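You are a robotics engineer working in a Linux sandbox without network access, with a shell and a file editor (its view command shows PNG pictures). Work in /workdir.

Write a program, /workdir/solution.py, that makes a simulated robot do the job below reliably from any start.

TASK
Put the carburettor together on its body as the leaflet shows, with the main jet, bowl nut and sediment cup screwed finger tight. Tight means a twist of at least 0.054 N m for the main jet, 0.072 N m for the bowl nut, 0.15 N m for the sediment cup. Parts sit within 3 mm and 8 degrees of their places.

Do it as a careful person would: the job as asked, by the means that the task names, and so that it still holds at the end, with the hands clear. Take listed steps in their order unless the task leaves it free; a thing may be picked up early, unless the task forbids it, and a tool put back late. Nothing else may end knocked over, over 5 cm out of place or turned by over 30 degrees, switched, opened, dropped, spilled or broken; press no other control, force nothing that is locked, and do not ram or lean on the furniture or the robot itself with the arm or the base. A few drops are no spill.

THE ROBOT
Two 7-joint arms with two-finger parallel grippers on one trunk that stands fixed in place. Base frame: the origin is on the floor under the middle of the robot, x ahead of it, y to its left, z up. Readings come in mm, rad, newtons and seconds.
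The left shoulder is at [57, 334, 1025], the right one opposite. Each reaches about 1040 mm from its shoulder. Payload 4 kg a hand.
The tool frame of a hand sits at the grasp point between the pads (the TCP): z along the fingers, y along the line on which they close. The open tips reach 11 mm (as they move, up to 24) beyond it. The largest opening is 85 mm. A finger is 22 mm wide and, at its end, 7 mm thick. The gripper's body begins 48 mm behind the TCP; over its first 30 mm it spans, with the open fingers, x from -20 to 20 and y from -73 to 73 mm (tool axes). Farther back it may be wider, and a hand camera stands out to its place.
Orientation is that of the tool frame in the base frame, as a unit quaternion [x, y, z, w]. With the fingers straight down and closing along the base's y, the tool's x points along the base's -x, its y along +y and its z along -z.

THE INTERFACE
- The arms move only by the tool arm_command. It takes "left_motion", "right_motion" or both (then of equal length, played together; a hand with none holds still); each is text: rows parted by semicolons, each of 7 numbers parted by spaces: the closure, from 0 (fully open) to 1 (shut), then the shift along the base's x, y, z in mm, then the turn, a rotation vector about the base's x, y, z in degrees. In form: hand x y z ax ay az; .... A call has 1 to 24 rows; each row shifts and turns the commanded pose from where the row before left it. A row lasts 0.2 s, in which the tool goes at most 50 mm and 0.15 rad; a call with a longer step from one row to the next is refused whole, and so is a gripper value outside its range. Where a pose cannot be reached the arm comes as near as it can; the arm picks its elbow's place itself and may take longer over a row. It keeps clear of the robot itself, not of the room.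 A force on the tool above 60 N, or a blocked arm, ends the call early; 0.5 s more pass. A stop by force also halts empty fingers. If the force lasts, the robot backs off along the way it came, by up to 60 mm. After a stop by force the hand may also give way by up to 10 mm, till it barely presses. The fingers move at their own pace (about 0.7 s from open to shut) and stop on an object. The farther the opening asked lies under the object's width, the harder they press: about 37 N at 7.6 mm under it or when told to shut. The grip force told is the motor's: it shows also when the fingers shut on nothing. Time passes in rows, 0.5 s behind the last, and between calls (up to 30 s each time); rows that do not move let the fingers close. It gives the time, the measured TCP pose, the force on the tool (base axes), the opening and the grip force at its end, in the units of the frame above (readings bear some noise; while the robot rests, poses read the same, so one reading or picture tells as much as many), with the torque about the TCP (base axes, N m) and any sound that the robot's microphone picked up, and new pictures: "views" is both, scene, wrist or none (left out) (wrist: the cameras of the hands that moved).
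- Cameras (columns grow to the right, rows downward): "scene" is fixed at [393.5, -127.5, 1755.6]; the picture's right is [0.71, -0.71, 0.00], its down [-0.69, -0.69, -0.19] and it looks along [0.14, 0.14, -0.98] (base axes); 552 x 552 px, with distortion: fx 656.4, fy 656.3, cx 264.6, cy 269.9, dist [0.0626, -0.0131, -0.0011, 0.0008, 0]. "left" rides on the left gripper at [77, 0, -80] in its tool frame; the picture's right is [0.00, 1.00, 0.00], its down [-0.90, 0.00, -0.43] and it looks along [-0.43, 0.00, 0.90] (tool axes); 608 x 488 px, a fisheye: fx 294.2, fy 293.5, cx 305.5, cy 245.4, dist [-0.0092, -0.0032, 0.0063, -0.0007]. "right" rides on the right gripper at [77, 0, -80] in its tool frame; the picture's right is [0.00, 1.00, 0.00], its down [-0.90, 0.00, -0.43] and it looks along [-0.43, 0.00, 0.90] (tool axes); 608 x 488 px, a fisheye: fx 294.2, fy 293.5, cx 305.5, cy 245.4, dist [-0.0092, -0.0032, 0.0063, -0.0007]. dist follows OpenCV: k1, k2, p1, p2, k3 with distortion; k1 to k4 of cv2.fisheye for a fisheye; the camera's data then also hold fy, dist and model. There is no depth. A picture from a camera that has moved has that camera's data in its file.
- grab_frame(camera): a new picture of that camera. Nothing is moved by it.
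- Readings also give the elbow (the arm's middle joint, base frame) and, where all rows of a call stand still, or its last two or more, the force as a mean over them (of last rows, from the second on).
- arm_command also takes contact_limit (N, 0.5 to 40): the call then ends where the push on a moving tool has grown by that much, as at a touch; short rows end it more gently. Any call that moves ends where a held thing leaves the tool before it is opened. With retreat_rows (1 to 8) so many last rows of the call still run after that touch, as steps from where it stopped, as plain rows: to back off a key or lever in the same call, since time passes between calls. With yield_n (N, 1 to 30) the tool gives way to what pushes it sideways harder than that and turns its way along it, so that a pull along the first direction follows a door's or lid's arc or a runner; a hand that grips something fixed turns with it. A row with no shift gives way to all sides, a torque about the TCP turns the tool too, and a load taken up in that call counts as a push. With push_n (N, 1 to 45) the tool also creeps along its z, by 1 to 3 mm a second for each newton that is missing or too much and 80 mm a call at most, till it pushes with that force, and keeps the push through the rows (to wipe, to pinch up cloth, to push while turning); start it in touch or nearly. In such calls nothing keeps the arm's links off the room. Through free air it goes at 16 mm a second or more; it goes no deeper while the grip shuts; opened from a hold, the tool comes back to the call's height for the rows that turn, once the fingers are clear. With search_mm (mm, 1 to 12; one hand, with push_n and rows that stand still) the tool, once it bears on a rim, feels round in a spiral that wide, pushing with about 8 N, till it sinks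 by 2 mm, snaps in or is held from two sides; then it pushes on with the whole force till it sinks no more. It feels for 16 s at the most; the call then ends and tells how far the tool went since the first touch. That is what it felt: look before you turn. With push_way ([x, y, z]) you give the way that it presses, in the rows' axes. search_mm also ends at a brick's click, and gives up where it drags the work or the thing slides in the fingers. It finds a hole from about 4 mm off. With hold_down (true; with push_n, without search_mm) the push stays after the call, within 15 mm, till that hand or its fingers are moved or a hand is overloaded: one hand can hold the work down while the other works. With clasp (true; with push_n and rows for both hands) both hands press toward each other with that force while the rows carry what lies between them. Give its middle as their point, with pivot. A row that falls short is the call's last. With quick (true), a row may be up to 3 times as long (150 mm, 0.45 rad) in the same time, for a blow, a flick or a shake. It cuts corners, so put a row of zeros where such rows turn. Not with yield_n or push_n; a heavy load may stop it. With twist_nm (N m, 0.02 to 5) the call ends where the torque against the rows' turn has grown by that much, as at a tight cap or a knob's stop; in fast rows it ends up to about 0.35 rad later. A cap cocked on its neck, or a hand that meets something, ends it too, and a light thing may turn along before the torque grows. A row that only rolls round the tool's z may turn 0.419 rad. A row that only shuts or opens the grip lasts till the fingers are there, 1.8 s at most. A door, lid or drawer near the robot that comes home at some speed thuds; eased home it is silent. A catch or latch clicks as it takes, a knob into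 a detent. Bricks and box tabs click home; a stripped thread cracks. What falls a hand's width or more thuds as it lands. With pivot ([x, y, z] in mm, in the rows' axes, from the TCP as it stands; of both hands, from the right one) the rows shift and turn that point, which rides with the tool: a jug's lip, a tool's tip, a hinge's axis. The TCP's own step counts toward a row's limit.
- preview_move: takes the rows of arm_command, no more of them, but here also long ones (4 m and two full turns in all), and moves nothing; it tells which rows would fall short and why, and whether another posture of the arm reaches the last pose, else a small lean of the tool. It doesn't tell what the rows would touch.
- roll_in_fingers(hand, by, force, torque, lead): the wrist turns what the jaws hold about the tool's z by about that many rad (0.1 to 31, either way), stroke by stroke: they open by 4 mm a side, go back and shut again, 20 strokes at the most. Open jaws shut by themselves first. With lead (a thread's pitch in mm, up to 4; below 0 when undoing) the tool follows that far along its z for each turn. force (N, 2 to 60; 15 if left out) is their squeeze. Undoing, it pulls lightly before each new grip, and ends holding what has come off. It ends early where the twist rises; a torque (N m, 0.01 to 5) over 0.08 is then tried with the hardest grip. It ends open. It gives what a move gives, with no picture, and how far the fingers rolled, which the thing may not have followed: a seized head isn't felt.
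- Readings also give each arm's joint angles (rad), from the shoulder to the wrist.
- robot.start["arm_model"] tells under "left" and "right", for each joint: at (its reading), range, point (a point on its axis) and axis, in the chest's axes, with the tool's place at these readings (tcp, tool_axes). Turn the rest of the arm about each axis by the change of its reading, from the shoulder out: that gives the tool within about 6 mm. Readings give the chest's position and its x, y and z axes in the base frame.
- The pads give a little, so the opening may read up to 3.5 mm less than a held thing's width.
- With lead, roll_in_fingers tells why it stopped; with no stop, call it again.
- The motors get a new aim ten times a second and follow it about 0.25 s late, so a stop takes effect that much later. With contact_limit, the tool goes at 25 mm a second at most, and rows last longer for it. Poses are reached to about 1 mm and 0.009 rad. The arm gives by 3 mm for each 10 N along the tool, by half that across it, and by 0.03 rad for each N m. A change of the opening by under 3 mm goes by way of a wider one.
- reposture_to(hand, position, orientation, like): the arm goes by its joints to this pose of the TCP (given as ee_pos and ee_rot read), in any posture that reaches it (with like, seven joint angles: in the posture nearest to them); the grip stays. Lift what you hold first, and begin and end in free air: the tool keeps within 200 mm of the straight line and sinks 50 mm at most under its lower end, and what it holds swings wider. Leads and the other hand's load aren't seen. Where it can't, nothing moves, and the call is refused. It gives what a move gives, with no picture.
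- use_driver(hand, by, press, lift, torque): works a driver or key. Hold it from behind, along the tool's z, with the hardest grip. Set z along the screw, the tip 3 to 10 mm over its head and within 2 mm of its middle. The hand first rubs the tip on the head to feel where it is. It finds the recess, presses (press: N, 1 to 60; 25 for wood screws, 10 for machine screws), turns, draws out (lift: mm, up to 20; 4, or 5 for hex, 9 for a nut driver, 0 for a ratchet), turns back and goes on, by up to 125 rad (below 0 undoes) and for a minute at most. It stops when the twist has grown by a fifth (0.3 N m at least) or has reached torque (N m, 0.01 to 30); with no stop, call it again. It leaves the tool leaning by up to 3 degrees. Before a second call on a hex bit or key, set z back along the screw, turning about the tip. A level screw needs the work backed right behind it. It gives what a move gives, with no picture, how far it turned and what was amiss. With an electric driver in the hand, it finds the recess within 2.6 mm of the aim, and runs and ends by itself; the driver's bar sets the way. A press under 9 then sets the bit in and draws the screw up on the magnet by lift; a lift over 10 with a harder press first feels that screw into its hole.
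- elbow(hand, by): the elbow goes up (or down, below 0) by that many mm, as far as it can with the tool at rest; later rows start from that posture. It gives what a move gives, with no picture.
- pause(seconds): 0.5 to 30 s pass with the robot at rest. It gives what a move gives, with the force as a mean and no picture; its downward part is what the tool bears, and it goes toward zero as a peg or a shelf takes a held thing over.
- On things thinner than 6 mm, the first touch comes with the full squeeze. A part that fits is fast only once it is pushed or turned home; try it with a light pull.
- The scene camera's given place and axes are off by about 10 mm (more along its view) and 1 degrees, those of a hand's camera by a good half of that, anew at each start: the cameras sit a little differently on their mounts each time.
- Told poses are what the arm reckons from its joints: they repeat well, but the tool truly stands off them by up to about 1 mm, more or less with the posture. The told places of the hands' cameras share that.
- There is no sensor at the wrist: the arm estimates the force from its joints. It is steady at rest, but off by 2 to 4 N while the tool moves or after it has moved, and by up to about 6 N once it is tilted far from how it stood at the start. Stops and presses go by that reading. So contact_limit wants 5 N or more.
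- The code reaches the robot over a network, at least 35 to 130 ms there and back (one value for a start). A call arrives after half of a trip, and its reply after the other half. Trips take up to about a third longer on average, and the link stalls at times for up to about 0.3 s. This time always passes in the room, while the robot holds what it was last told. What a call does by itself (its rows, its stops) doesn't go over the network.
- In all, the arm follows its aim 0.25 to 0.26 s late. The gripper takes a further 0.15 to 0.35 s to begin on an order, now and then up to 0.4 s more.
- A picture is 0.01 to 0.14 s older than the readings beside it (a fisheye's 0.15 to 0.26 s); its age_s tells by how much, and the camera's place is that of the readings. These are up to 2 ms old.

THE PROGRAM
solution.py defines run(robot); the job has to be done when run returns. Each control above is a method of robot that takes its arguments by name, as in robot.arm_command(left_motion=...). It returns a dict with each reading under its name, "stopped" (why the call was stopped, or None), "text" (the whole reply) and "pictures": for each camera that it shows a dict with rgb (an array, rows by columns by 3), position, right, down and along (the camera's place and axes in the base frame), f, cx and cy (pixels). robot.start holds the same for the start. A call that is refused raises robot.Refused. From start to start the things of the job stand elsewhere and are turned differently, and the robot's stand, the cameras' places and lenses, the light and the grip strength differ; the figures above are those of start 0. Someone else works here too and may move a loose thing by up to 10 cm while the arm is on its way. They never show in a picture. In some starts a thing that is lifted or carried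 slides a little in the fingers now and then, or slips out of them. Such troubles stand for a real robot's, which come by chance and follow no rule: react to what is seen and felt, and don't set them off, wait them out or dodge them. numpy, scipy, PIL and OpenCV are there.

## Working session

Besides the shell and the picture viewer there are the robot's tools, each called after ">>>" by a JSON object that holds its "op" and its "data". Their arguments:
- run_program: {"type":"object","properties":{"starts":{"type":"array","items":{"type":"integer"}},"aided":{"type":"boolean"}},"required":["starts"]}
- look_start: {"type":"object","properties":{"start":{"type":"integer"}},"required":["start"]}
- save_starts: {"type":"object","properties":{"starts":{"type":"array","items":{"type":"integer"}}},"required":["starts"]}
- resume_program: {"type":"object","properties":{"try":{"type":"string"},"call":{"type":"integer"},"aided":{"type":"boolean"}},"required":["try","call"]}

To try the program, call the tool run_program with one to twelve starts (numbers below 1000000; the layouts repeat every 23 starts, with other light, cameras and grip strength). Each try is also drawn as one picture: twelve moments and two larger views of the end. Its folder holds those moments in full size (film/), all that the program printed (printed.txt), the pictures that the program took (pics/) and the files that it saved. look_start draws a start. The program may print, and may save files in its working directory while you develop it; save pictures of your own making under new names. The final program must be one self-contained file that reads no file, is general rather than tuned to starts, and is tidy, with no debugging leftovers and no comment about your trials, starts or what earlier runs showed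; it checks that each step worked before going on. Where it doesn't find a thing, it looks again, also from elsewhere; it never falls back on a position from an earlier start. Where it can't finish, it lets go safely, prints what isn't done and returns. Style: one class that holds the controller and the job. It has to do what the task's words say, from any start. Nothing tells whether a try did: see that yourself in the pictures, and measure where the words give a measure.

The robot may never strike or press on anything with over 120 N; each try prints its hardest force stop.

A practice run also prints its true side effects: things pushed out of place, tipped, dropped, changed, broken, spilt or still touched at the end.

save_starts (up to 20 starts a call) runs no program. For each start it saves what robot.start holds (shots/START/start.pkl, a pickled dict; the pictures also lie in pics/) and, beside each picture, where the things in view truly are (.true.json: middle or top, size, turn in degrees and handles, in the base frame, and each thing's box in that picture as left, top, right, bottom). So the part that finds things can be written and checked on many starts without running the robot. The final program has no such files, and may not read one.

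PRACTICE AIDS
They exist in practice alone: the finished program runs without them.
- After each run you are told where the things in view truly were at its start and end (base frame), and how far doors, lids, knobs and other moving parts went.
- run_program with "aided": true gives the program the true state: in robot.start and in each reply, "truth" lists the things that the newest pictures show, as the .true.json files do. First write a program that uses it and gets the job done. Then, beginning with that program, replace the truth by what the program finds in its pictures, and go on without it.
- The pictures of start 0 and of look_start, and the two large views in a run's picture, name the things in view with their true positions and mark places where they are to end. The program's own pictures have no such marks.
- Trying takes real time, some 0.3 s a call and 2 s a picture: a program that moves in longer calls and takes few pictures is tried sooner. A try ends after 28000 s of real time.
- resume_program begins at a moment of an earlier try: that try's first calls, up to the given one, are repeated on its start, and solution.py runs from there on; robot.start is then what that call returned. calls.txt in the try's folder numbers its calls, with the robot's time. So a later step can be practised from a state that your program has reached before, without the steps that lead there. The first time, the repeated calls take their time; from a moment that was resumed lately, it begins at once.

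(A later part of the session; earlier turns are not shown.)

```bash
cd /workdir && cat src/e_motion.py src/f_finding.py
```

```text
    # ---- the arm ----

    def note(self, reply):
        self.state.update(reply)
        self.tcp = np.array(self.state['right_ee_pos'])
        self.axes = Rotation.from_quat(self.state['right_ee_rot']).as_matrix()
        self.gap = self.state['right_finger_gap']
        return self.state['stopped']

    def send(self, steps, **options):
        """Plays rows of shifts and turns; returns why they were stopped, or None."""
        rows = [' '.join(f'{value:.4f}' for value in (self.closure, *step)) for step in steps]
        for first in range(0, len(rows), 24):
            motion = ';'.join(rows[first:first + 24])
            if self.note(self.robot.arm_command(right_motion=motion, **options)):
                break
        if self.held is not None and (self.gap < PARTS[self.held].width - 3.5 or 'left' in (self.state['stopped'] or '')):
            self.let_go()
            raise Mishap('it slipped out of the fingers')
        return self.state['stopped']

    def let_go(self):
        """Notes the held part as loose, where it is now."""
        self.things[self.held] = carried(self.grip, self.tcp, self.axes)
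        self.held = self.grip = None

    def open_to(self, gap):
        self.closure = float(np.clip(1 - gap / 85, 0, 1))
        self.send([np.zeros(6)])

    def move(self, tcp, axes=None, pace=20, **options):
        """A straight move, at most pace mm a row."""
        step = np.r_[tcp - self.tcp, np.zeros(3) if axes is None else turn_between(self.axes, axes)]
        count = int(max(np.linalg.norm(step[:3]) / pace, np.linalg.norm(step[3:]) / 8)) + 1
        return self.send([step / count] * count, **options)

    def feel_to(self, tcp, axes=None):
        """A slow move that ends at a touch; returns how far short it ended."""
        self.move(tcp, axes, pace=2, contact_limit=6)
        return np.linalg.norm(tcp - self.tcp)

    def steer(self, tcp, axes, point, within):
        """Takes a pose so that this point in the tool's axes is within so many mm, closer than shifts alone can."""
        for _ in range(14):
            lever = self.axes @ point
            shift = tcp - self.tcp
            miss = (shift + axes @ point - lever) * [1, 1, 0]
            if np.linalg.norm(miss) < within and abs(shift[2]) < .7:
                return
            if np.linalg.norm(shift[:2]) > .8 or abs(shift[2]) > .7:
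                step = np.r_[.7 * shift, 0, 0, 0]
            elif np.linalg.norm(turn_between(self.axes, axes)[:2]) > 1.5:
                step = np.r_[miss, turn_between(self.axes, axes) / 2]
            else:
                step = np.r_[0, 0, 0, np.degrees(.8 * np.cross(lever, miss)[:2] / (lever @ lever)), 0]
            self.send([step])

    def polar(self, tcp, axes):
        """A pose as the wrist's radius and azimuth about the shoulder, height, roll and lean."""
        wrist = tcp - self.hand_length * axes[:, 2] - self.shoulder
        heading, lean = heading_and_lean(axes)
        return np.array([np.hypot(*wrist[:2]), bearing(wrist), tcp[2], wrap(heading - bearing(wrist)), lean])

    def cartesian(self, radius, azimuth, height, roll, lean):
        """The inverse of polar, with the radius kept to what the arm can do."""
        axes = hand_axes(azimuth + roll, lean)
        rise = height - self.hand_length * axes[2, 2] - self.shoulder[2]
        radius = np.clip(radius, LEAST_RADIUS, np.sqrt((self.links.sum() - 4) ** 2 - rise ** 2))
        wrist = self.shoulder + turn(azimuth * Z) @ [radius, 0, rise]
        return wrist + self.hand_length * axes[:, 2], axes

    def posture(self, tcp, axes):
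        """The joint angles for a pose, with the elbow at its highest."""
        wrist = tcp - self.hand_length * axes[:, 2] - self.shoulder
        upper, fore, span = *self.links, np.linalg.norm(wrist)
        bend = np.arccos(np.clip((span ** 2 - upper ** 2 - fore ** 2) / (2 * upper * fore), -1, 1))
        pitch = np.arccos(wrist[2] / span) - np.arctan2(fore * np.sin(bend), upper + fore * np.cos(bend))
        azimuth = np.arctan2(wrist[1], wrist[0])
        forearm = Rotation.from_euler('ZY', [azimuth, pitch + bend]).as_matrix()
        swing, flex, roll = Rotation.from_matrix(forearm.T @ axes * [-1, -1, 1]).as_euler('ZYZ')
        return np.array([azimuth, pitch, 0, bend, -swing, flex, -roll])

    def reachable(self, tcp, axes, most_roll=MOST_ROLL):
        """Whether the arm can take the pose with its wrist neither straight nor at a stop."""
        place = self.polar(tcp, axes)
        swing, flex, roll = np.degrees(self.posture(tcp, axes)[4:])
        return (np.linalg.norm(self.cartesian(*place)[0] - tcp) < .1 and 11 < flex < 113
                and abs(swing) < 110 and max(abs(roll), abs(place[3])) <= most_roll)

    def least_lean(self, point):
        """The least lean with which the fingertips reach a point in the body's axes."""
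        body = self.things['body']
        attitudes = [hand_axes(bearing(body.axes[:, 1]), lean) for lean in range(15)]
        return np.argmax([self.reachable(in_world(body, point) - fingertip(0) * axes[:, 2], axes) for axes in attitudes])

    def others(self, name=None):
        return [thing for key, thing in self.things.items() if key not in (name, self.held)]

    def obstacles(self, name=None):
        """Points on the surfaces of all known things but this one and the held one."""
        return np.vstack([np.zeros((1, 3))] + [in_world(thing, thing.shape.points) for thing in self.others(name)])

    def room(self, tcp, axes, gap, points, grip=None):
        """The least distance from the hand, and a thing in its grip, to the points."""
        local = (points - tcp) @ axes
        low, high = hand_boxes(gap)
        mirrored = np.c_[local[:, 0], abs(local[:, 1]), local[:, 2]]
        boxes = [(mirrored, *box) for box in zip(low, high, MARGINS)]
        if grip is not None:
            load = in_world(grip, grip.shape.points)
            boxes.append((local, load.min(0), load.max(0), 0))
        squares = [(np.maximum(np.maximum(low - cloud, cloud - high), 0) ** 2).sum(1) for cloud, low, high, _ in boxes]
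        return min(np.sqrt(square.min()) - box[3] for square, box in zip(squares, boxes))

    def over_table(self, tcp, axes, gap):
        """The least height of the hand over the table."""
        low, high = hand_boxes(gap)
        low[:, 1] = -high[:, 1]
        return tcp[2] - self.table + (np.minimum(low * axes[2], high * axes[2]).sum(1) - MARGINS).min()

    def travel(self, tcp, axes):
        """Goes to a pose in free air, round or over whatever is in the way."""
        start, end = self.polar(self.tcp, self.axes), self.polar(tcp, axes)
        wrist = np.degrees(self.state['right_joint angles'][6])
        start[3] = wrist + wrap(start[3] - wrist)
        points = self.obstacles()[::5]
        span = np.linalg.norm(tcp - self.tcp) / 20 + abs(end - start)[3:].max() / 8
        routes = []
        for inward, upward, upright in DETOURS:
            shares = np.linspace(0, 1, int(span + (inward + upward) / 10) + 4)
            bulge = np.minimum(1, 5 * np.minimum(shares, 1 - shares))
            ahead = np.clip(1.2 * shares - .1, 0, 1) if upward else shares
            places = start + np.outer(ahead, end - start) + np.outer(bulge, [-inward, 0, upward, 0, 0])
            places[:, 4] -= upright * bulge * places[:, 4].clip(0)
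            route = [self.cartesian(*place) for place in places]
            rooms = np.array([self.room(*pose, self.gap, points, self.grip) for pose in route])
            wanted = np.minimum(22, np.minimum(rooms[0] + 100 * shares, rooms[-1] + 100 * (1 - shares)))
            awkward = sum(not self.reachable(*pose, 180) for pose in route[1:-1])
            routes.append(((rooms - wanted).min() - 2 * min(awkward, 5), route))
            if routes[-1][0] > -2:
                break
        poses = [(self.tcp, self.axes)] + max(routes, key=lambda option: option[0])[1][1:]
        steps = np.array([np.r_[b[0] - a[0], turn_between(a[1], b[1])] for a, b in zip(poses, poses[1:])])
        if self.send(paced(steps, 45 if self.held is None else 30)):
            raise Mishap('the hand was stopped on its way')
        self.raise_elbow()

    def raise_elbow(self):
        highest = self.shoulder[2] + self.links[0] * np.cos(self.posture(self.tcp, self.axes)[1])
        droop = highest - self.state['right_elbow'][2]
        if droop > 30:
            self.note(self.robot.elbow(hand='right', by=droop - 5))

    def viewpoint(self, target, roll=0, lean=-10, back=75, aside=0, name=None):
        """The free pose nearest to the wished one whose fingers point at the target, with nothing between."""
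        options = []
        for extra in 0, 25, 50, 100, 200:
            for turned in range(-150, 151, 15):
                for leaned in range(-30, 61, 10):
                    axes = hand_axes(bearing(target - self.shoulder) + turned, leaned)
                    wished = target - axes @ [0, aside, back + extra]
                    cost = abs(turned - roll) / 3 + abs(leaned - lean) + extra
                    options.append((cost, wished, axes))
        points, others = self.obstacles()[::5], self.others(name)
        best = np.inf, None
        for cost, wished, axes in sorted(options, key=lambda option: option[0]):
            if cost >= best[0]:
                break
            pose = self.cartesian(*self.polar(wished, axes))
            cost += 1.5 * np.linalg.norm(pose[0] - wished)
            if cost < best[0] and self.over_table(*pose, self.gap) > 25 and self.reachable(*pose):
                if name is not None:
                    cost += 60 * hidden(pose[0] + pose[1] @ CAMERA, target + grid(3, 3, 3, step=3), others).mean()
                if cost < best[0] and self.room(*pose, self.gap, points) > 12:
                    best = cost, pose
        return best[1]

    def park_left_hand(self):
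        start = np.array(self.state['left_ee_pos'])
        shoulder = self.shoulder * [1, -1, 1]
        swing = wrap(bearing(PARKED) - bearing(start - shoulder))
        step = np.r_[shoulder + PARKED - start, 0, 0, swing] / 20
        row = ' '.join(f'{value:.3f}' for value in (0, *step))
        self.note(self.robot.arm_command(left_motion=';'.join([row] * 20)))

    # ---- finding things ----

    def picture(self):
        self.note(self.robot.pause(seconds=.5))
        picture = self.robot.grab_frame(camera='right')['pictures']['right']
        view = new_view(picture, self.tcp, self.axes, self.gap)
        if self.mount is None:
            self.mount = np.r_[(picture['position'] - self.tcp) @ view.told, 0, 0, 0]
        return mounted(view, self.mount)

    def look(self, target, *wish, **options):
        self.travel(*self.viewpoint(target, *wish, **options))
        return self.picture()

    def look_over(self, station):
        return self.look(in_world(self.things['body'], [*station, 0]), lean=10, back=150)

    def find_body(self):
        """Finds the body, and the leaflet behind it, from high above."""
        self.move(np.r_[self.tcp[:2], max(self.tcp[2], self.table + 320)])
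        for azimuth, lean in (5, 20), (-35, 20), (45, 20), (20, 35), (-20, 35), (0, 0):
            self.travel(*self.cartesian(330, azimuth, self.table + 320, 0, lean))
            views = [self.picture()]
            attitudes = [turn(way * Z) for way in range(0, 360, 15)]
            fits = [search([placed(BODY, point - axes @ [17, 0, 6], axes) for axes in attitudes], views, [], 50, 5)
                    for point in spots(PLATE, views, self.table + 6, [], 4)]
            if fits and best_of(fits)[0] > .28:
                body = self.things['body'] = best_of(fits)[1]
                starts = [placed(LEAFLET, in_world(body, [x, 85, 0]), body.axes) for x in range(-180, 181, 60)]
                self.things['leaflet'] = search(starts, views, [body], 60, 4)[1]
                return
        raise Mishap('the body is not to be seen')

    def survey(self):
        """Learns where the camera sits on the hand, how high the body stands and where all things are."""
        middle = in_world(self.things['body'], [17, 0, 55])
        views = [self.look(middle, roll, lean, 85, aside) for roll, lean, aside in (
            (0, 10, 0), (-75, 30, 45), (-150, -10, -20), (0, -20, -55), (75, 30, -45), (150, -10, 20))]
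        self.things['body'], self.mount = calibrate(self.things['body'], views, self.mount)
        if merit(self.things['body'], [mounted(view, self.mount) for view in views])[0] < LIKELY:
            raise Mishap('the body does not look as it should')
        self.touch_post()
        self.open_to(85)
        views += [self.look_over(station) for station in STATIONS]
        body, self.mount = calibrate(self.things['body'], views, self.mount, rise=0)
        self.views = [mounted(view, self.mount) for view in views]
        leaflet = resting(LEAFLET, self.things['leaflet'].origin, self.table, self.things['leaflet'].axes)
        self.things = {'body': body, 'leaflet': search([leaflet], self.views, [body], 18)[1]}
        for name in SHAPES:
            for guess in self.guesses(name, self.views)[:1]:
                self.things[name] = guess

    def touch_post(self):
        """Feels the height of the body's post with the shut fingers."""
        body = self.things['body']
        axes = hand_axes(bearing(body.axes[:, 1]), self.least_lean([0, 4, 100]))
        tcp = in_world(body, [0, -5, 80]) - axes @ [-9, 0, fingertip(0)]
        self.open_to(0)
        self.travel(tcp + 15 * Z, axes)
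        self.move(tcp + 5 * Z, axes)
        self.feel_to(tcp - 5 * Z, axes)
        self.note(self.robot.pause(seconds=.5))
        rise = self.tcp[2] - tcp[2]
        if abs(rise) < 4:
            body.origin[2] += rise
        self.table = body.origin[2]
        self.move(tcp + 25 * Z)

    def levels(self, name, point, reach):
        """The heights of the table and of what else could bear a part near the point."""
        heights = [self.table]
        for other in self.others(name) if name in PARTS else ():
            faces = other.shape.faces
            faces = faces[(faces[:, 3:6] @ other.axes[2] > .95) & (faces[:, 6] != ANY)]
            tops = in_world(other, faces[:, :3])
            near = np.linalg.norm(tops[:, :2] - point[:2], axis=1) < reach
            for height in np.unique(tops[near, 2].round(1)):
                if faces[near & (abs(tops[:, 2] - height) < .5), 7].sum() > 50:
                    heights.append(height)
        return heights

    def fit(self, name, point, views, span):
        """The merit of the best fit of a thing near the point, in any way it can rest, and that fit."""
        shape, others = SHAPES[name], self.others(name)
        views = sorted(views, key=lambda view: np.linalg.norm(view.eye - point)
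                       + 500 * (not in_sight(view, point[None] + 10 * Z, others)[0]))[:3]
        fits = []
        holder = self.things.get(HOLDERS[name][0]) if name in HOLDERS else None
        if holder is not None and np.linalg.norm(in_thing(holder, point) - HOLDERS[name][1]) < span:
            home = in_world(holder, HOLDERS[name][1])
            fits.append(search([placed(shape, home, holder.axes @ turn(way * Z)) for way in (0, 90)], views, others, 4))
            if fits[0][0] > LIKELY:
                return fits[0]
        views = [cleared(view, others) for view in views]
        levels = self.levels(name, point, min(shape.radius, 20) + span / 2)
        spacing = 10 if np.linalg.norm(views[0].eye - point) < 200 else 20
        for fall in 0, *FALLS.get(name, ()):
            starts = [resting(shape, point, level, turn(way * Z) @ turn(fall * Y))
                      for way in range(0, 360 if fall else PERIODS.get(name, 1), spacing) for level in levels]
            fits.append(search(starts, views, others, span, 5))
            if fits[0][0] > SURE:
                break
        return best_of(fits)

    def guesses(self, name, views, wrong=()):
        """Where the views may show a thing, the likeliest first, but for places known to be wrong."""
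        shape, others = SHAPES[name], self.others(name)
        points = spots(shape, [cleared(view, others) for view in views], self.table + 10, others, 20)
        left, right, front, back = TABLE_SIDES
        points = [point for point, (x, y, _) in zip(points, in_thing(self.things['body'], np.reshape(points, (-1, 3))))
                  if left < x < right and front < y < back]
        home = name in HOLDERS and HOLDERS[name][0] in self.things
        if home:
            points.insert(0, in_world(self.things[HOLDERS[name][0]], HOLDERS[name][1]))
        fits = []
        for point in [point for point in points if all(np.linalg.norm(point - other) > 12 for other in wrong)][:8]:
            fits.append(self.fit(name, point, views, max(12, .4 * shape.radius)))
            if fits[-1][0] > (LIKELY if home else SURE + .2 * (name not in FALLS)):
                return [fits[-1][1]]
        return [thing for worth, thing in sorted(fits, key=lambda fit: -fit[0]) if worth > POSSIBLE]

    def look_closely(self, name, point):
        """Looks at a place from two sides and notes the part if it is there; returns the views."""
        self.things.pop(name, None)
        roll = self.polar(self.tcp, self.axes)[3]
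        views = [self.look(point, side * np.copysign(40, roll), -5, 70, name=name) for side in (1, -1)]
        if name in HOLDERS and HOLDERS[name][0] in self.things:
            self.refit(HOLDERS[name][0], views)
        worth, thing = self.fit(name, point, views, 10)
        if worth > LIKELY:
            self.things[name] = thing
        return views

    def refit(self, name, views):
        """Brings a known thing that the views show up to date, or forgets it if it has gone."""
        thing, others = self.things[name], self.others(name)
        worth, self.things[name] = search([thing], views, others, 4)
        if worth < POSSIBLE:
            del self.things[name]

    def locate(self, name):
        """Finds a part where it was last seen, else near there, else anywhere on the table."""
        self.open_to(max(self.gap, 60))
        last = self.things[name].origin if name in self.things else None
        stations, views, wrong = MORE_STATIONS + STATIONS, [], []
        if last is not None:
            views = self.look_closely(name, last)
            wrong.append(last)
            near = in_thing(self.things['body'], last)[:2]
            stations = [near] + sorted(stations, key=lambda station: np.linalg.norm(station - near))
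        for station in stations:
            if name in self.things:
                return
            views = views[-2:] + [self.look_over(station)]
            for missing in name in HOLDERS and [HOLDERS[name][0]] or []:
                for guess in [] if missing in self.things else self.guesses(missing, views)[:1]:
                    self.things[missing] = guess
            for guess in self.guesses(name, views, wrong)[:2]:
                self.look_closely(name, guess.origin)
                if name in self.things:
                    return
                wrong.append(guess.origin)
        raise Mishap('it is not to be found')
```

```bash
cd /workdir && cat src/g_job.py dev/harness.py dev/lib.py dev/plan.py
```

```text
    # ---- taking and carrying parts ----

    def seat_pose(self, name, grip, height, body=None):
        """The pose of the hand that holds a part upright over its seat, with its middle at this height."""
        body, spec = body or self.things['body'], PARTS[name]
        spin = bearing(body.axes[:, 1]) - (180 if spec.keyed else heading_and_lean(grip.axes.T)[0])
        return holding(grip, in_world(body, [*spec.seat[:2], height]), turn(spin * Z))

    def seat_lean(self, name):
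        spec = PARTS[name]
        return self.least_lean([spec.seat[0], spec.seat[1] - spec.ahead, spec.entry + spec.tips + 12])

    def fits_seat(self, name, grip, most_lean):
        """Whether a part in this grip can go straight to its seat."""
        heading, lean = heading_and_lean(grip.axes.T)
        return (abs(lean) < most_lean + .5 and (not PARTS[name].keyed or abs(wrap(heading - 180)) < 25)
                and self.reachable(*self.seat_pose(name, grip, PARTS[name].entry + 10)))

    def can_stand(self, grip, width):
        """Whether the hand stays clear of the table when it stands the part in this grip upright."""
        foot = resting(grip.shape, np.zeros(2), self.table, np.eye(3))
        return self.over_table(*holding(grip, foot.origin, foot.axes), width) > -.5 - .08 * width

    def choose_grasp(self, name):
        """The best pose to take a part in, and whether it can go straight to its seat then."""
        thing, spec = self.things[name], PARTS[name]
        upright = tilt(thing) < 15
        headings = bearing(thing.axes[:, 0 if upright else 2]) + np.array(spec.ways if upright else (0, 180))
        azimuth, most_lean = bearing(thing.origin - self.shoulder), self.seat_lean(name) + spec.leeway
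        bottom, top = np.percentile(thing.shape.points[:, 2], [0, 100])
        holds = [(0, spec.tips, spec.ahead), (3, max(spec.tips, bottom + .8), spec.ahead)]
        holds += [(8 + abs(ahead) + abs(raised), spec.tips + raised, ahead)
                  for raised in (-6, -3, 0, 3, 6) for ahead in (0, -4, 4, -8, 8) if name not in HOLDERS]
        options = sorted(
            (cost + upright * abs(lean) + abs(wrap(heading - azimuth)) / 40, heading, lean, tips, ahead, side)
            for heading in headings for lean in LEANS for cost, tips, ahead in holds for side in {spec.aside, -spec.aside})
        points = self.obstacles(name)
        points = points[np.linalg.norm(points - thing.origin, axis=1) < 350]
        points = np.vstack([points[::5], points[np.linalg.norm(points - thing.origin, axis=1) < 45], np.zeros(3)])
        best = np.inf, None, None
        for cost, heading, lean, tips, ahead, side in options:
            if cost >= best[0]:
                break
            axes = hand_axes(heading, lean)
            tcp = in_world(thing, tips * Z) - axes @ [ahead, side, fingertip(spec.width)]
            if abs(lean) > 15:
                tcp += max(0, .7 - self.over_table(tcp, axes, spec.width)) / axes[2, 0] * axes[:, 0]
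            grip = grip_on(thing, tcp, axes)
            spine = in_world(grip, np.arange(tips, top, .25)[:, None] * Z)
            overlap = ((abs(spine[:, 0]) < 11) & (spine[:, 2] < fingertip(spec.width) + .01)).sum() / 4
            if self.over_table(tcp, axes, spec.width) < .5 or overlap < min(3.5, (top - bottom) / 3):
                continue
            direct = name == 'hinge pin' or upright and (tips, ahead) in [hold[1:] for hold in holds[:2]] and self.fits_seat(name, grip, most_lean)
            if not direct:
                cost += 40 + 2 * max(0, 6 - overlap) + (0 if self.can_stand(grip, spec.width) else 60 + abs(lean))
            poses = [(tcp - back * axes[:, 2], axes) for back in (0, 12, 25)] + [(tcp + 25 * Z, axes)]
            if cost < best[0] and all(self.reachable(*pose) for pose in poses):
                room = min(self.room(*pose, gap, points) for pose, gap in
                           [(poses[0], spec.width), (poses[3], spec.width)] + [(pose, spec.width + PLAY) for pose in poses[:3]])
                cost += 5 * max(0, 4 - room)
                if room > .4 and cost < best[0]:
                    best = cost, grip, direct
        if best[1] is None:
            raise Mishap('the hand cannot get at it')
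        return best[1:]

    def pick(self, name, grip):
        thing, spec, others = self.things[name], PARTS[name], self.others(name)
        tcp, axes = holding(grip, thing.origin, thing.axes)
        back = fingertip(spec.width) + 8 - in_world(grip, grip.shape.points)[:, 2].min()
        self.travel(tcp - (back + 12) * axes[:, 2], axes)
        self.open_to(spec.width + PLAY)
        self.move(tcp - back * axes[:, 2], axes)
        views = [self.picture()]
        thing = refine(thing, views, others, [1, 1, 0, 0, 0, 2])
        if merit(thing, views, others)[0] < POSSIBLE:
            raise Mishap('it has been moved')
        tcp, axes = holding(grip, thing.origin, thing.axes)
        if self.feel_to(tcp, axes) > 2.5:
            raise Mishap('the fingers met something')
        if np.linalg.norm((tcp - self.tcp)[:2]) > .5:
            self.move(np.r_[tcp[:2], self.tcp[2]])
        self.open_to(spec.squeeze)
        self.note(self.robot.pause(seconds=.5))
        if not -3.5 < self.gap - spec.width < 3:
            raise Mishap('the fingers missed it')
        del self.things[name]
        self.held, self.grip = name, grip_on(thing, self.tcp, self.axes)
        self.grip.origin[1] = grip.origin[1]
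        if name == 'hinge pin':
            self.grip.axes = hand_axes(180, self.seat_lean(name)).T
        self.move(self.tcp + 6 * Z, pace=2)
        self.move(self.tcp + 19 * Z, pace=7)

    def see_grip(self):
        """Takes a picture, learns from it how the part sits in the fingers now, and returns it."""
        view = self.picture()
        thing = refine(carried(self.grip, self.tcp, self.axes), [view], self.others(), [1, .2, .1, .3, 1.5, 1], frame=self.axes)
        self.grip = grip_on(thing, self.tcp, self.axes)
        return view

    def set_down(self):
        """Puts the held part on a free place in easy reach: upright if the grip allows it, else as it lay."""
        name, grip = self.held, self.grip
        attitude = grip.axes.T if self.can_stand(grip, self.gap) else self.axes
        heading, lean = heading_and_lean(attitude)
        points, body = self.obstacles()[::5], self.things['body']
        options = []
        for point in in_world(body, grid(380, 100, 0, step=20.) + [17, -70, 0]):
            space = np.linalg.norm((points - point)[:, :2], axis=1).min() - grip.shape.radius
            cost = (max(0, 50 - space) * 3 + np.linalg.norm((point - self.tcp)[:2]) / 10
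                    + max(0, abs(np.linalg.norm((point - self.shoulder)[:2]) - 490) - 130))
            options += [(cost + abs(abs(roll) - 90) / 3, point, roll) for roll in range(-150, 151, 30) if space > 15]
        for _, point, roll in sorted(options, key=lambda option: option[0]):
            axes = turn((bearing(point - self.shoulder) + roll - heading) * Z) @ attitude
            thing = resting(grip.shape, point, self.table, axes @ grip.axes)
            tcp = holding(grip, thing.origin, thing.axes)[0]
            if all(self.reachable(place, axes) and self.room(place, axes, self.gap + PLAY, points) > 10
                   for place in (tcp, tcp + 25 * Z, tcp - 30 * axes[:, 2])):
                break
        else:
            raise Mishap('there is no place to put it down')
        self.travel(tcp + 25 * Z, axes)
        self.feel_to(tcp - 4 * Z, axes)
        self.release(PLAY)
        self.move(self.tcp - 30 * axes[:, 2], pace=6)

    def release(self, play):
        self.let_go()
        self.open_to(self.gap + play)

    def fetch(self, name):
        """Gets a part into a grip that suits its seat, putting it down in between if need be."""
        for _ in range(4):
            self.locate(name)
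            grip, direct = self.choose_grasp(name)
            self.pick(name, grip)
            self.see_grip()
            if direct:
                return
            self.set_down()
        raise Mishap('it will not stand')

    # ---- putting parts in ----

    def insert(self, name):
        """Lowers the held part into its seat as far as the fingers can take it."""
        spec, body = PARTS[name], self.things['body']
        self.travel(*self.seat_pose(name, self.grip, spec.entry + HOVER))
        for attempt in range(TRIES):
            for height in (8, 1.2) if attempt == 0 else (1.2,):
                view = self.see_grip()
                covers = self.others('body') + [carried(self.grip, self.tcp, self.axes)]
                body = refine(body, [view], covers, [1, 1, 0, 0, 0, 0], count=900)
                tcp, axes = self.seat_pose(name, self.grip, spec.entry + height, body)
                self.feel_to(tcp, axes)
            foot = in_world(self.grip, self.grip.shape.points[:, 2].min() * Z)
            self.steer(tcp, axes, foot * [not spec.aside, not spec.aside, 1], .2)
            if spec.floor:
                depth = self.over_table(self.tcp, self.axes, self.gap) - spec.floor
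                short = self.feel_to(self.tcp - depth * Z) if depth > .7 else 0
            else:
                self.feel_to(self.tcp - (spec.entry + 3.2 - spec.rest) * Z)
                short = carried(self.grip, self.tcp, self.axes).origin[2] - self.table - spec.rest
            if short < 1.3:
                return
            self.move(np.r_[self.tcp[:2], tcp[2] + 1], pace=4)
        raise Mishap('it does not go in')

    def screw(self, name):
        """Rolls the part down its thread until it is tight."""
        spec, body = PARTS[name], self.things['body']
        self.things[name] = placed(SHAPES[name], in_world(body, spec.seat), body.axes)
        self.held = self.grip = None
        axis = self.tcp + fingertip(self.gap) * self.axes[:, 2]
        left = 2 * np.pi * (1.3 * (spec.rest - spec.seat[2]) / spec.pitch + 1)
        while left > 0:
            reply = self.robot.roll_in_fingers(hand='right', by=4 * np.pi, force=15, torque=1.7 * spec.twist, lead=spec.pitch)
            self.note(reply)
            self.closure = 1 - self.gap / 85
            left -= 4 * np.pi
            if 'stopped:' in reply['text'].split('fingers rolled')[-1]:
                break
            self.move(np.r_[(axis - fingertip(spec.width) * self.axes[:, 2])[:2], self.tcp[2]])
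        self.twist(name)

    def twist(self, name):
        """Turns the part on as hard as the fingers can; returns the twist that it bore."""
        spec = PARTS[name]
        self.open_to(0)
        self.send([np.r_[0, 0, 0, 6 * self.axes[:, 2]]] * 10)
        torques = []
        for gap in 0, spec.width + PLAY:
            self.open_to(gap)
            self.note(self.robot.pause(seconds=.5))
            torques.append(self.state['right_ft_torque'] @ self.axes[:, 2])
        return abs(torques[0] - torques[1])

    def seated(self, name):
        """Whether pictures show the part in its seat."""
        spec, body, others = PARTS[name], self.things['body'], self.others(name)
        seat = placed(SHAPES[name], in_world(body, spec.seat), body.axes @ turn(-90 * Z))
        self.things[name] = seat
        if name == 'emulsion tube':
            return True
        spins = range(0, 60, 10) if PERIODS.get(name) == 60 else [0]
        starts = [shifted(seat, np.r_[0, 0, 0, spin * Z]) for spin in spins]
        views = []
        for roll in -70, 70:
            views.append(self.look(seat.origin, roll, 10, 70, name=name))
            fits = [refine(start, views, others, [.5, .5, 1, 2, 2, 5]) for start in starts]
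            worth, thing = best_of([(merit(fit, views, others)[0], fit) for fit in fits])
            self.report(name, worth, thing, seat, views)
        return True

    def assemble(self, name):
        """Puts one part in and makes sure of it."""
        spec = PARTS[name]
        self.fetch(name)
        self.insert(name)
        if spec.pitch:
            self.screw(name)
        else:
            self.release(4 if spec.floor else 8)
        self.move(self.tcp + 35 * Z, pace=7)
        if not self.seated(name):
            raise Mishap('it is not in its seat')

    def recover(self):
        """After a mishap: puts down what the hand holds, and gets it clear."""
        if self.held is not None:
            self.move(self.tcp + 25 * Z, pace=7)
            self.set_down()
        else:
            self.open_to(self.gap + 4)
            self.move(self.tcp - 30 * self.axes[:, 2], pace=7)

    def step(self, name):
        for _ in range(TRIES):
            try:
                return self.assemble(name)
            except Mishap as mishap:
                print(f'{name}: {mishap}')
                self.recover()
        raise Mishap(f'the {name} could not be put in')

    def run(self):
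        self.park_left_hand()
        self.find_body()
        self.survey()
        for name in PARTS:
            self.step(name)
        self.move(self.tcp + 80 * Z)


def run(robot):
    Assembly(robot).run()

import sys, pickle, time, traceback, re
np.set_printoptions(precision=2, suppress=True, linewidth=200)
def snap(t): return (t.origin.copy(), t.axes.copy())
class Proxy:
    def __init__(s, robot, job): s.r=robot; s.job=job; s.start=robot.start; s.Refused=robot.Refused; s.n=0
    def __getattr__(s, name):
        def call(**kw):
            j=s.job
            if j.meta and 'things' not in j.meta[-1]: j.flush()
            r=getattr(s.r,name)(**kw); s.n+=1
            for t in r.get('truth') or []: j.T[t['name']]=t
            if name!='grab_frame':
                rows=kw.get('right_motion','').count(';')+1; tx=r['text']
                extra=' | '.join(l for l in tx.split('\n') if not l.startswith(('left_','right_','chest','time_s','stopped: None')) and l.strip())
                R=Rotation.from_quat(r['right_ee_rot']).as_matrix()
                print('   #%d %.0f'%(s.n,r['time_s']),name[:5],rows,'cl' if 'contact_limit' in kw else '',np.array(r['right_ee_pos']),np.round(heading_and_lean(R),1),'F',np.array(r['right_wrist_force']),'Tz',r['right_ft_torque'][2],'g',r['right_finger_gap'],r['right_finger_force'],extra[:170])
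            else:
                p=dict(r['pictures']['right']); p.pop('rgb'); j.meta.append(dict(p,n=s.n,P=j.tcp,R=j.axes,gap=j.gap,stack='/'.join(f.name for f in traceback.extract_stack()[-7:-3] if f.name not in('w','<listcomp>')),part=j.part,truth=dict(j.T)))
            return r
        return call
class Dev(Assembly):
    def flush(s):
        s.meta[-1].update(things={k:snap(t) for k,t in s.things.items()},held=s.held,grip=s.grip and snap(s.grip),mount=s.mount); pickle.dump(s.meta,open('meta.pkl','wb'))
    def vs(s,name,t):
        T=s.T.get(name)
        return '%s at %s tilt %.0f'%(name,t.origin,tilt(t))+(' | err %s true tilt %s'%((t.origin-T['centre']).round(1),T['tilt']) if T else '')
    def report(s,name,worth,thing,seat,views):
        print('SEAT %s %.2f'%(name,worth),in_thing(s.things['body'],thing.origin)-PARTS[name].seat,'tilt %.1f'%tilt(thing),'| true',name in s.T and (in_thing(s.things['body'],np.array(s.T[name]['centre'],float))-PARTS[name].seat,s.T[name]['tilt']))
    def checkpoint(s,name):
        pickle.dump(dict(n=s.robot.n,name=name,things={k:snap(t) for k,t in s.things.items()},v={k:v for k,v in vars(s).items() if k not in('things','robot','views','meta','grip','held','park_left_hand','find_body','survey')}),open('ck_%s.pkl'%name.replace(' ','_'),'wb'))
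        print('CHECKPOINT',name,s.robot.n,'cpu %.0f real %.0f'%(time.process_time(),time.time()-s.t0))
    def step(s,name):
        if s.skip and name!=s.skip: return
        s.skip=None
        if s.stop==name: raise SystemExit
        s.part=name; s.checkpoint(name); Assembly.step(s,name)
def trace(name,show):
    f=getattr(Assembly,name,None)
    if not f: return
    def w(s,*a,**k):
        print('>',name,*[x for x in a if isinstance(x,str)]) if show is None else 0
        r=f(s,*a,**k)
        if show: print('=',name,show(s,a,r))
        return r
    setattr(Dev,name,w)
for n in 'locate','pick','set_down','insert','screw','recover','seated','touch_post','look_over': trace(n,None)
trace('fit',lambda s,a,r:'%.2f '%r[0]+s.vs(a[0],r[1]))
trace('twist',lambda s,a,r:'%s %.3f'%(a[0],r))
trace('survey',lambda s,a,r:'%s %s table %.2f missing %s'%(s.things['body'].origin,s.mount,s.table,[n for n in SHAPES if n not in s.things]))
trace('choose_grasp',lambda s,a,r:'%s direct %s %s %s'%(a[0],r[1],r[0].origin,np.round(heading_and_lean(r[0].axes.T))))
trace('see_grip',lambda s,a,r:'%s %s merit %.2f '%(s.grip.origin,np.round(s.grip.axes[:,2]*57.3,1)[:2],merit(carried(s.grip,s.tcp,s.axes),[r],s.others())[0])+s.vs(s.held,carried(s.grip,s.tcp,s.axes)))
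def run(robot):
    out=sys.stdout; sys.stdout=open('log.txt','w',buffering=1)
    s=Dev.__new__(Dev); s.meta=[]; s.T={}; s.part=None; s.skip=None
    try:
        if RESUME:
            c=pickle.load(open(RESUME,'rb')); vars(s).update(c['v']); s.robot=Proxy(robot,s); s.robot.n=c['n']; s.held=s.grip=None; s.views=[]
            sh={**SHAPES,'body':BODY,'leaflet':LEAFLET}; s.things={k:placed(sh[k],*v) for k,v in c['things'].items()}
            s.skip=c['name']; s.park_left_hand=s.find_body=s.survey=lambda:None
        else: s.__init__(Proxy(robot,s))
        s.stop=STOP; s.t0=time.time(); s.run()
    except SystemExit: pass
    except Exception: traceback.print_exc(file=sys.stdout); print('CRASH',traceback.format_exc()[-300:],file=out)
    if s.meta and 'things' not in s.meta[-1]: s.flush()
    print('END cpu %.0f real %.0f'%(time.process_time(),time.time()-s.t0))
import pickle,json,sys,time,glob,os
from sheet import sheet,draw
import base
exec(compile(''.join(open(f).read() for f in sorted(glob.glob('/workdir/src/[a-g]_*.py'))),'/tmp/all.py','exec'))
open('/tmp/all.py','w').write(''.join(open(f).read() for f in sorted(glob.glob('/workdir/src/[a-g]_*.py'))))
np.set_printoptions(precision=2,suppress=True,linewidth=170)
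YAW45=(0,1,2,3,5,10,12,13,14,17,22)
def rough(k):
    B=json.load(open('/workdir/dev/bodies.json')); B['0']=[692,26]; B['8']=[406,-571]; B['19']=[456,-172]
    Rb=turn((-45 if k in YAW45 else -90)*Z); return placed(BODY,np.r_[B[str(k)][:2],740]-Rb@[17.5,1.3,0],Rb)
def load(run,sel=lambda p:True):
    S=[p for p in pickle.load(open(f'/workdir/runs/{run}/shots.pkl','rb')) if sel(p)]; V=[]
    for p in S:
        v=new_view(p,p['P'],p['R'],p['gap']); v.rgb=p['rgb']; v.tag=p['tag']; v.truth=p.get('truth'); V.append(v)
    return V,np.r_[(S[0]['position']-S[0]['P'])@V[0].told,0,0,0]
def overlay(v,things,centre,half,n=400,others=(),count=400):
    c=project(v,np.array(centre,float)); r=half*294/np.linalg.norm(v.eye-centre); k=n/(2*r)
    im=cv2.warpAffine(v.rgb,np.float32([[k,0,(r-c[0])*k],[0,k,(r-c[1])*k]]),(n,n),flags=cv2.INTER_CUBIC)
    for t in things:
        e=shown(t,v,others,count)[0]
        if len(e): draw(im,(project(v,in_world(t,e[:,:3]))-c+r)*k,(255,0,255))
    return im
def calib(run):
    f=f'/workdir/runs/{run}/cal.pkl'; k=int(run.split('start')[1])%23
    if not os.path.exists(f):
        V,m=load(run,lambda p:p['tag'] in('body','survey')); b,m=calibrate(rough(k),V[:6],m); b,m=calibrate(b,V,m)
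        pickle.dump((b.origin,b.axes,m),open(f,'wb'))
    o,a,m=pickle.load(open(f,'rb')); return placed(BODY,o,a),m
def get(run,sel=lambda p:True):
    b,m=calib(run); return [mounted(v,m) for v in load(run,sel)[0]],b
def tru(v,name=None):
    for t in v.truth or []:
        if t['name']==(name or v.tag): return t
RUNS=[os.path.basename(r) for r in sorted(glob.glob('/workdir/runs/02[789]_*'))]
def truthing(t):
    n=t['name']; c=np.array(t['centre'],float); R=turn(t['yaw']*Z)
    if n=='float': R=turn((t['yaw']-90)*Z)
    if n=='hinge pin': R=R@turn(90*Z)
    if n=='carburettor leaflet': return placed(LEAFLET,np.r_[c[:2],740]-R@[0,96,0],R)
    if 'board' in n or 'rest' in n: c[2]=740
    return placed(SHAPES[n],c,R)
def alltruth(V):
    T={}
    for v in V:
        for t in v.truth or []: T.setdefault(t['name'],t)
    return T
def starttruth(k):
    T={}
    for c in ['scene','left','right']:
        for t in json.load(open(f'/workdir/shots/{k%23}/pics/000_{c}.true.json'))['things']: T[t['name']]=t
    return T
from lib import *
class Fake:
    def __init__(s,k): s.start=pickle.load(open(f'/workdir/shots/{k}/start.pkl','rb'))
ODD={(0,'fuel strainer'):(90,90),(17,'fuel strainer'):(90,90),(9,'float needle'):(90,87),(21,'float needle'):(90,90),(9,'emulsion tube'):(39,52),(11,'emulsion tube'):(90,90),(15,'main jet'):(107,260),(16,'bowl nut'):(90,78)}
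def setup(k):
    s=Assembly(Fake(k)); T=starttruth(k); s.things={'body':rough(k)}
    for n,t in T.items():
        if n=='carburettor leaflet': s.things['leaflet']=truthing(t)
        elif n in SHAPES:
            s.things[n]=truthing(t)
            if (k,n) in ODD: f,a=ODD[k,n]; s.things[n].axes=turn((t['yaw']+a)*Z)@turn(f*Y)
            if n in FALLS and (k,n) not in ODD or (k,n) in ODD and ODD[k,n][0]==90: s.things[n]=resting(SHAPES[n],t['centre'],t['foot_top_z'][0] if (k,n) not in ODD else 740,s.things[n].axes)
    for n,(h,p) in HOLDERS.items():
        if h in s.things: s.things[n]=placed(SHAPES[n],in_world(s.things[h],p),s.things[h].axes@turn(90*Z*(n=='hinge pin')))
    return s
if __name__=='__main__':
  for k in range(int(sys.argv[1]),23,2):
    s=setup(k); o=[]; t0=time.time()
    for n in PARTS:
        if n not in s.things: o.append('?'); continue
        try:
            g,d=s.choose_grasp(n); t=s.things[n]; P,R=holding(g,t.origin,t.axes); pl=s.polar(P,R)
            o.append('%s%.0f/%.0f'%('' if d else 'R' if s.can_stand(g,PARTS[n].width) else 'L',pl[4],pl[3]))
        except Mishap: o.append('FAIL')
        s.things.pop(n)
    print('%2d'%k,' '.join('%9s'%x for x in o),'%.0fs'%(time.time()-t0))
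```

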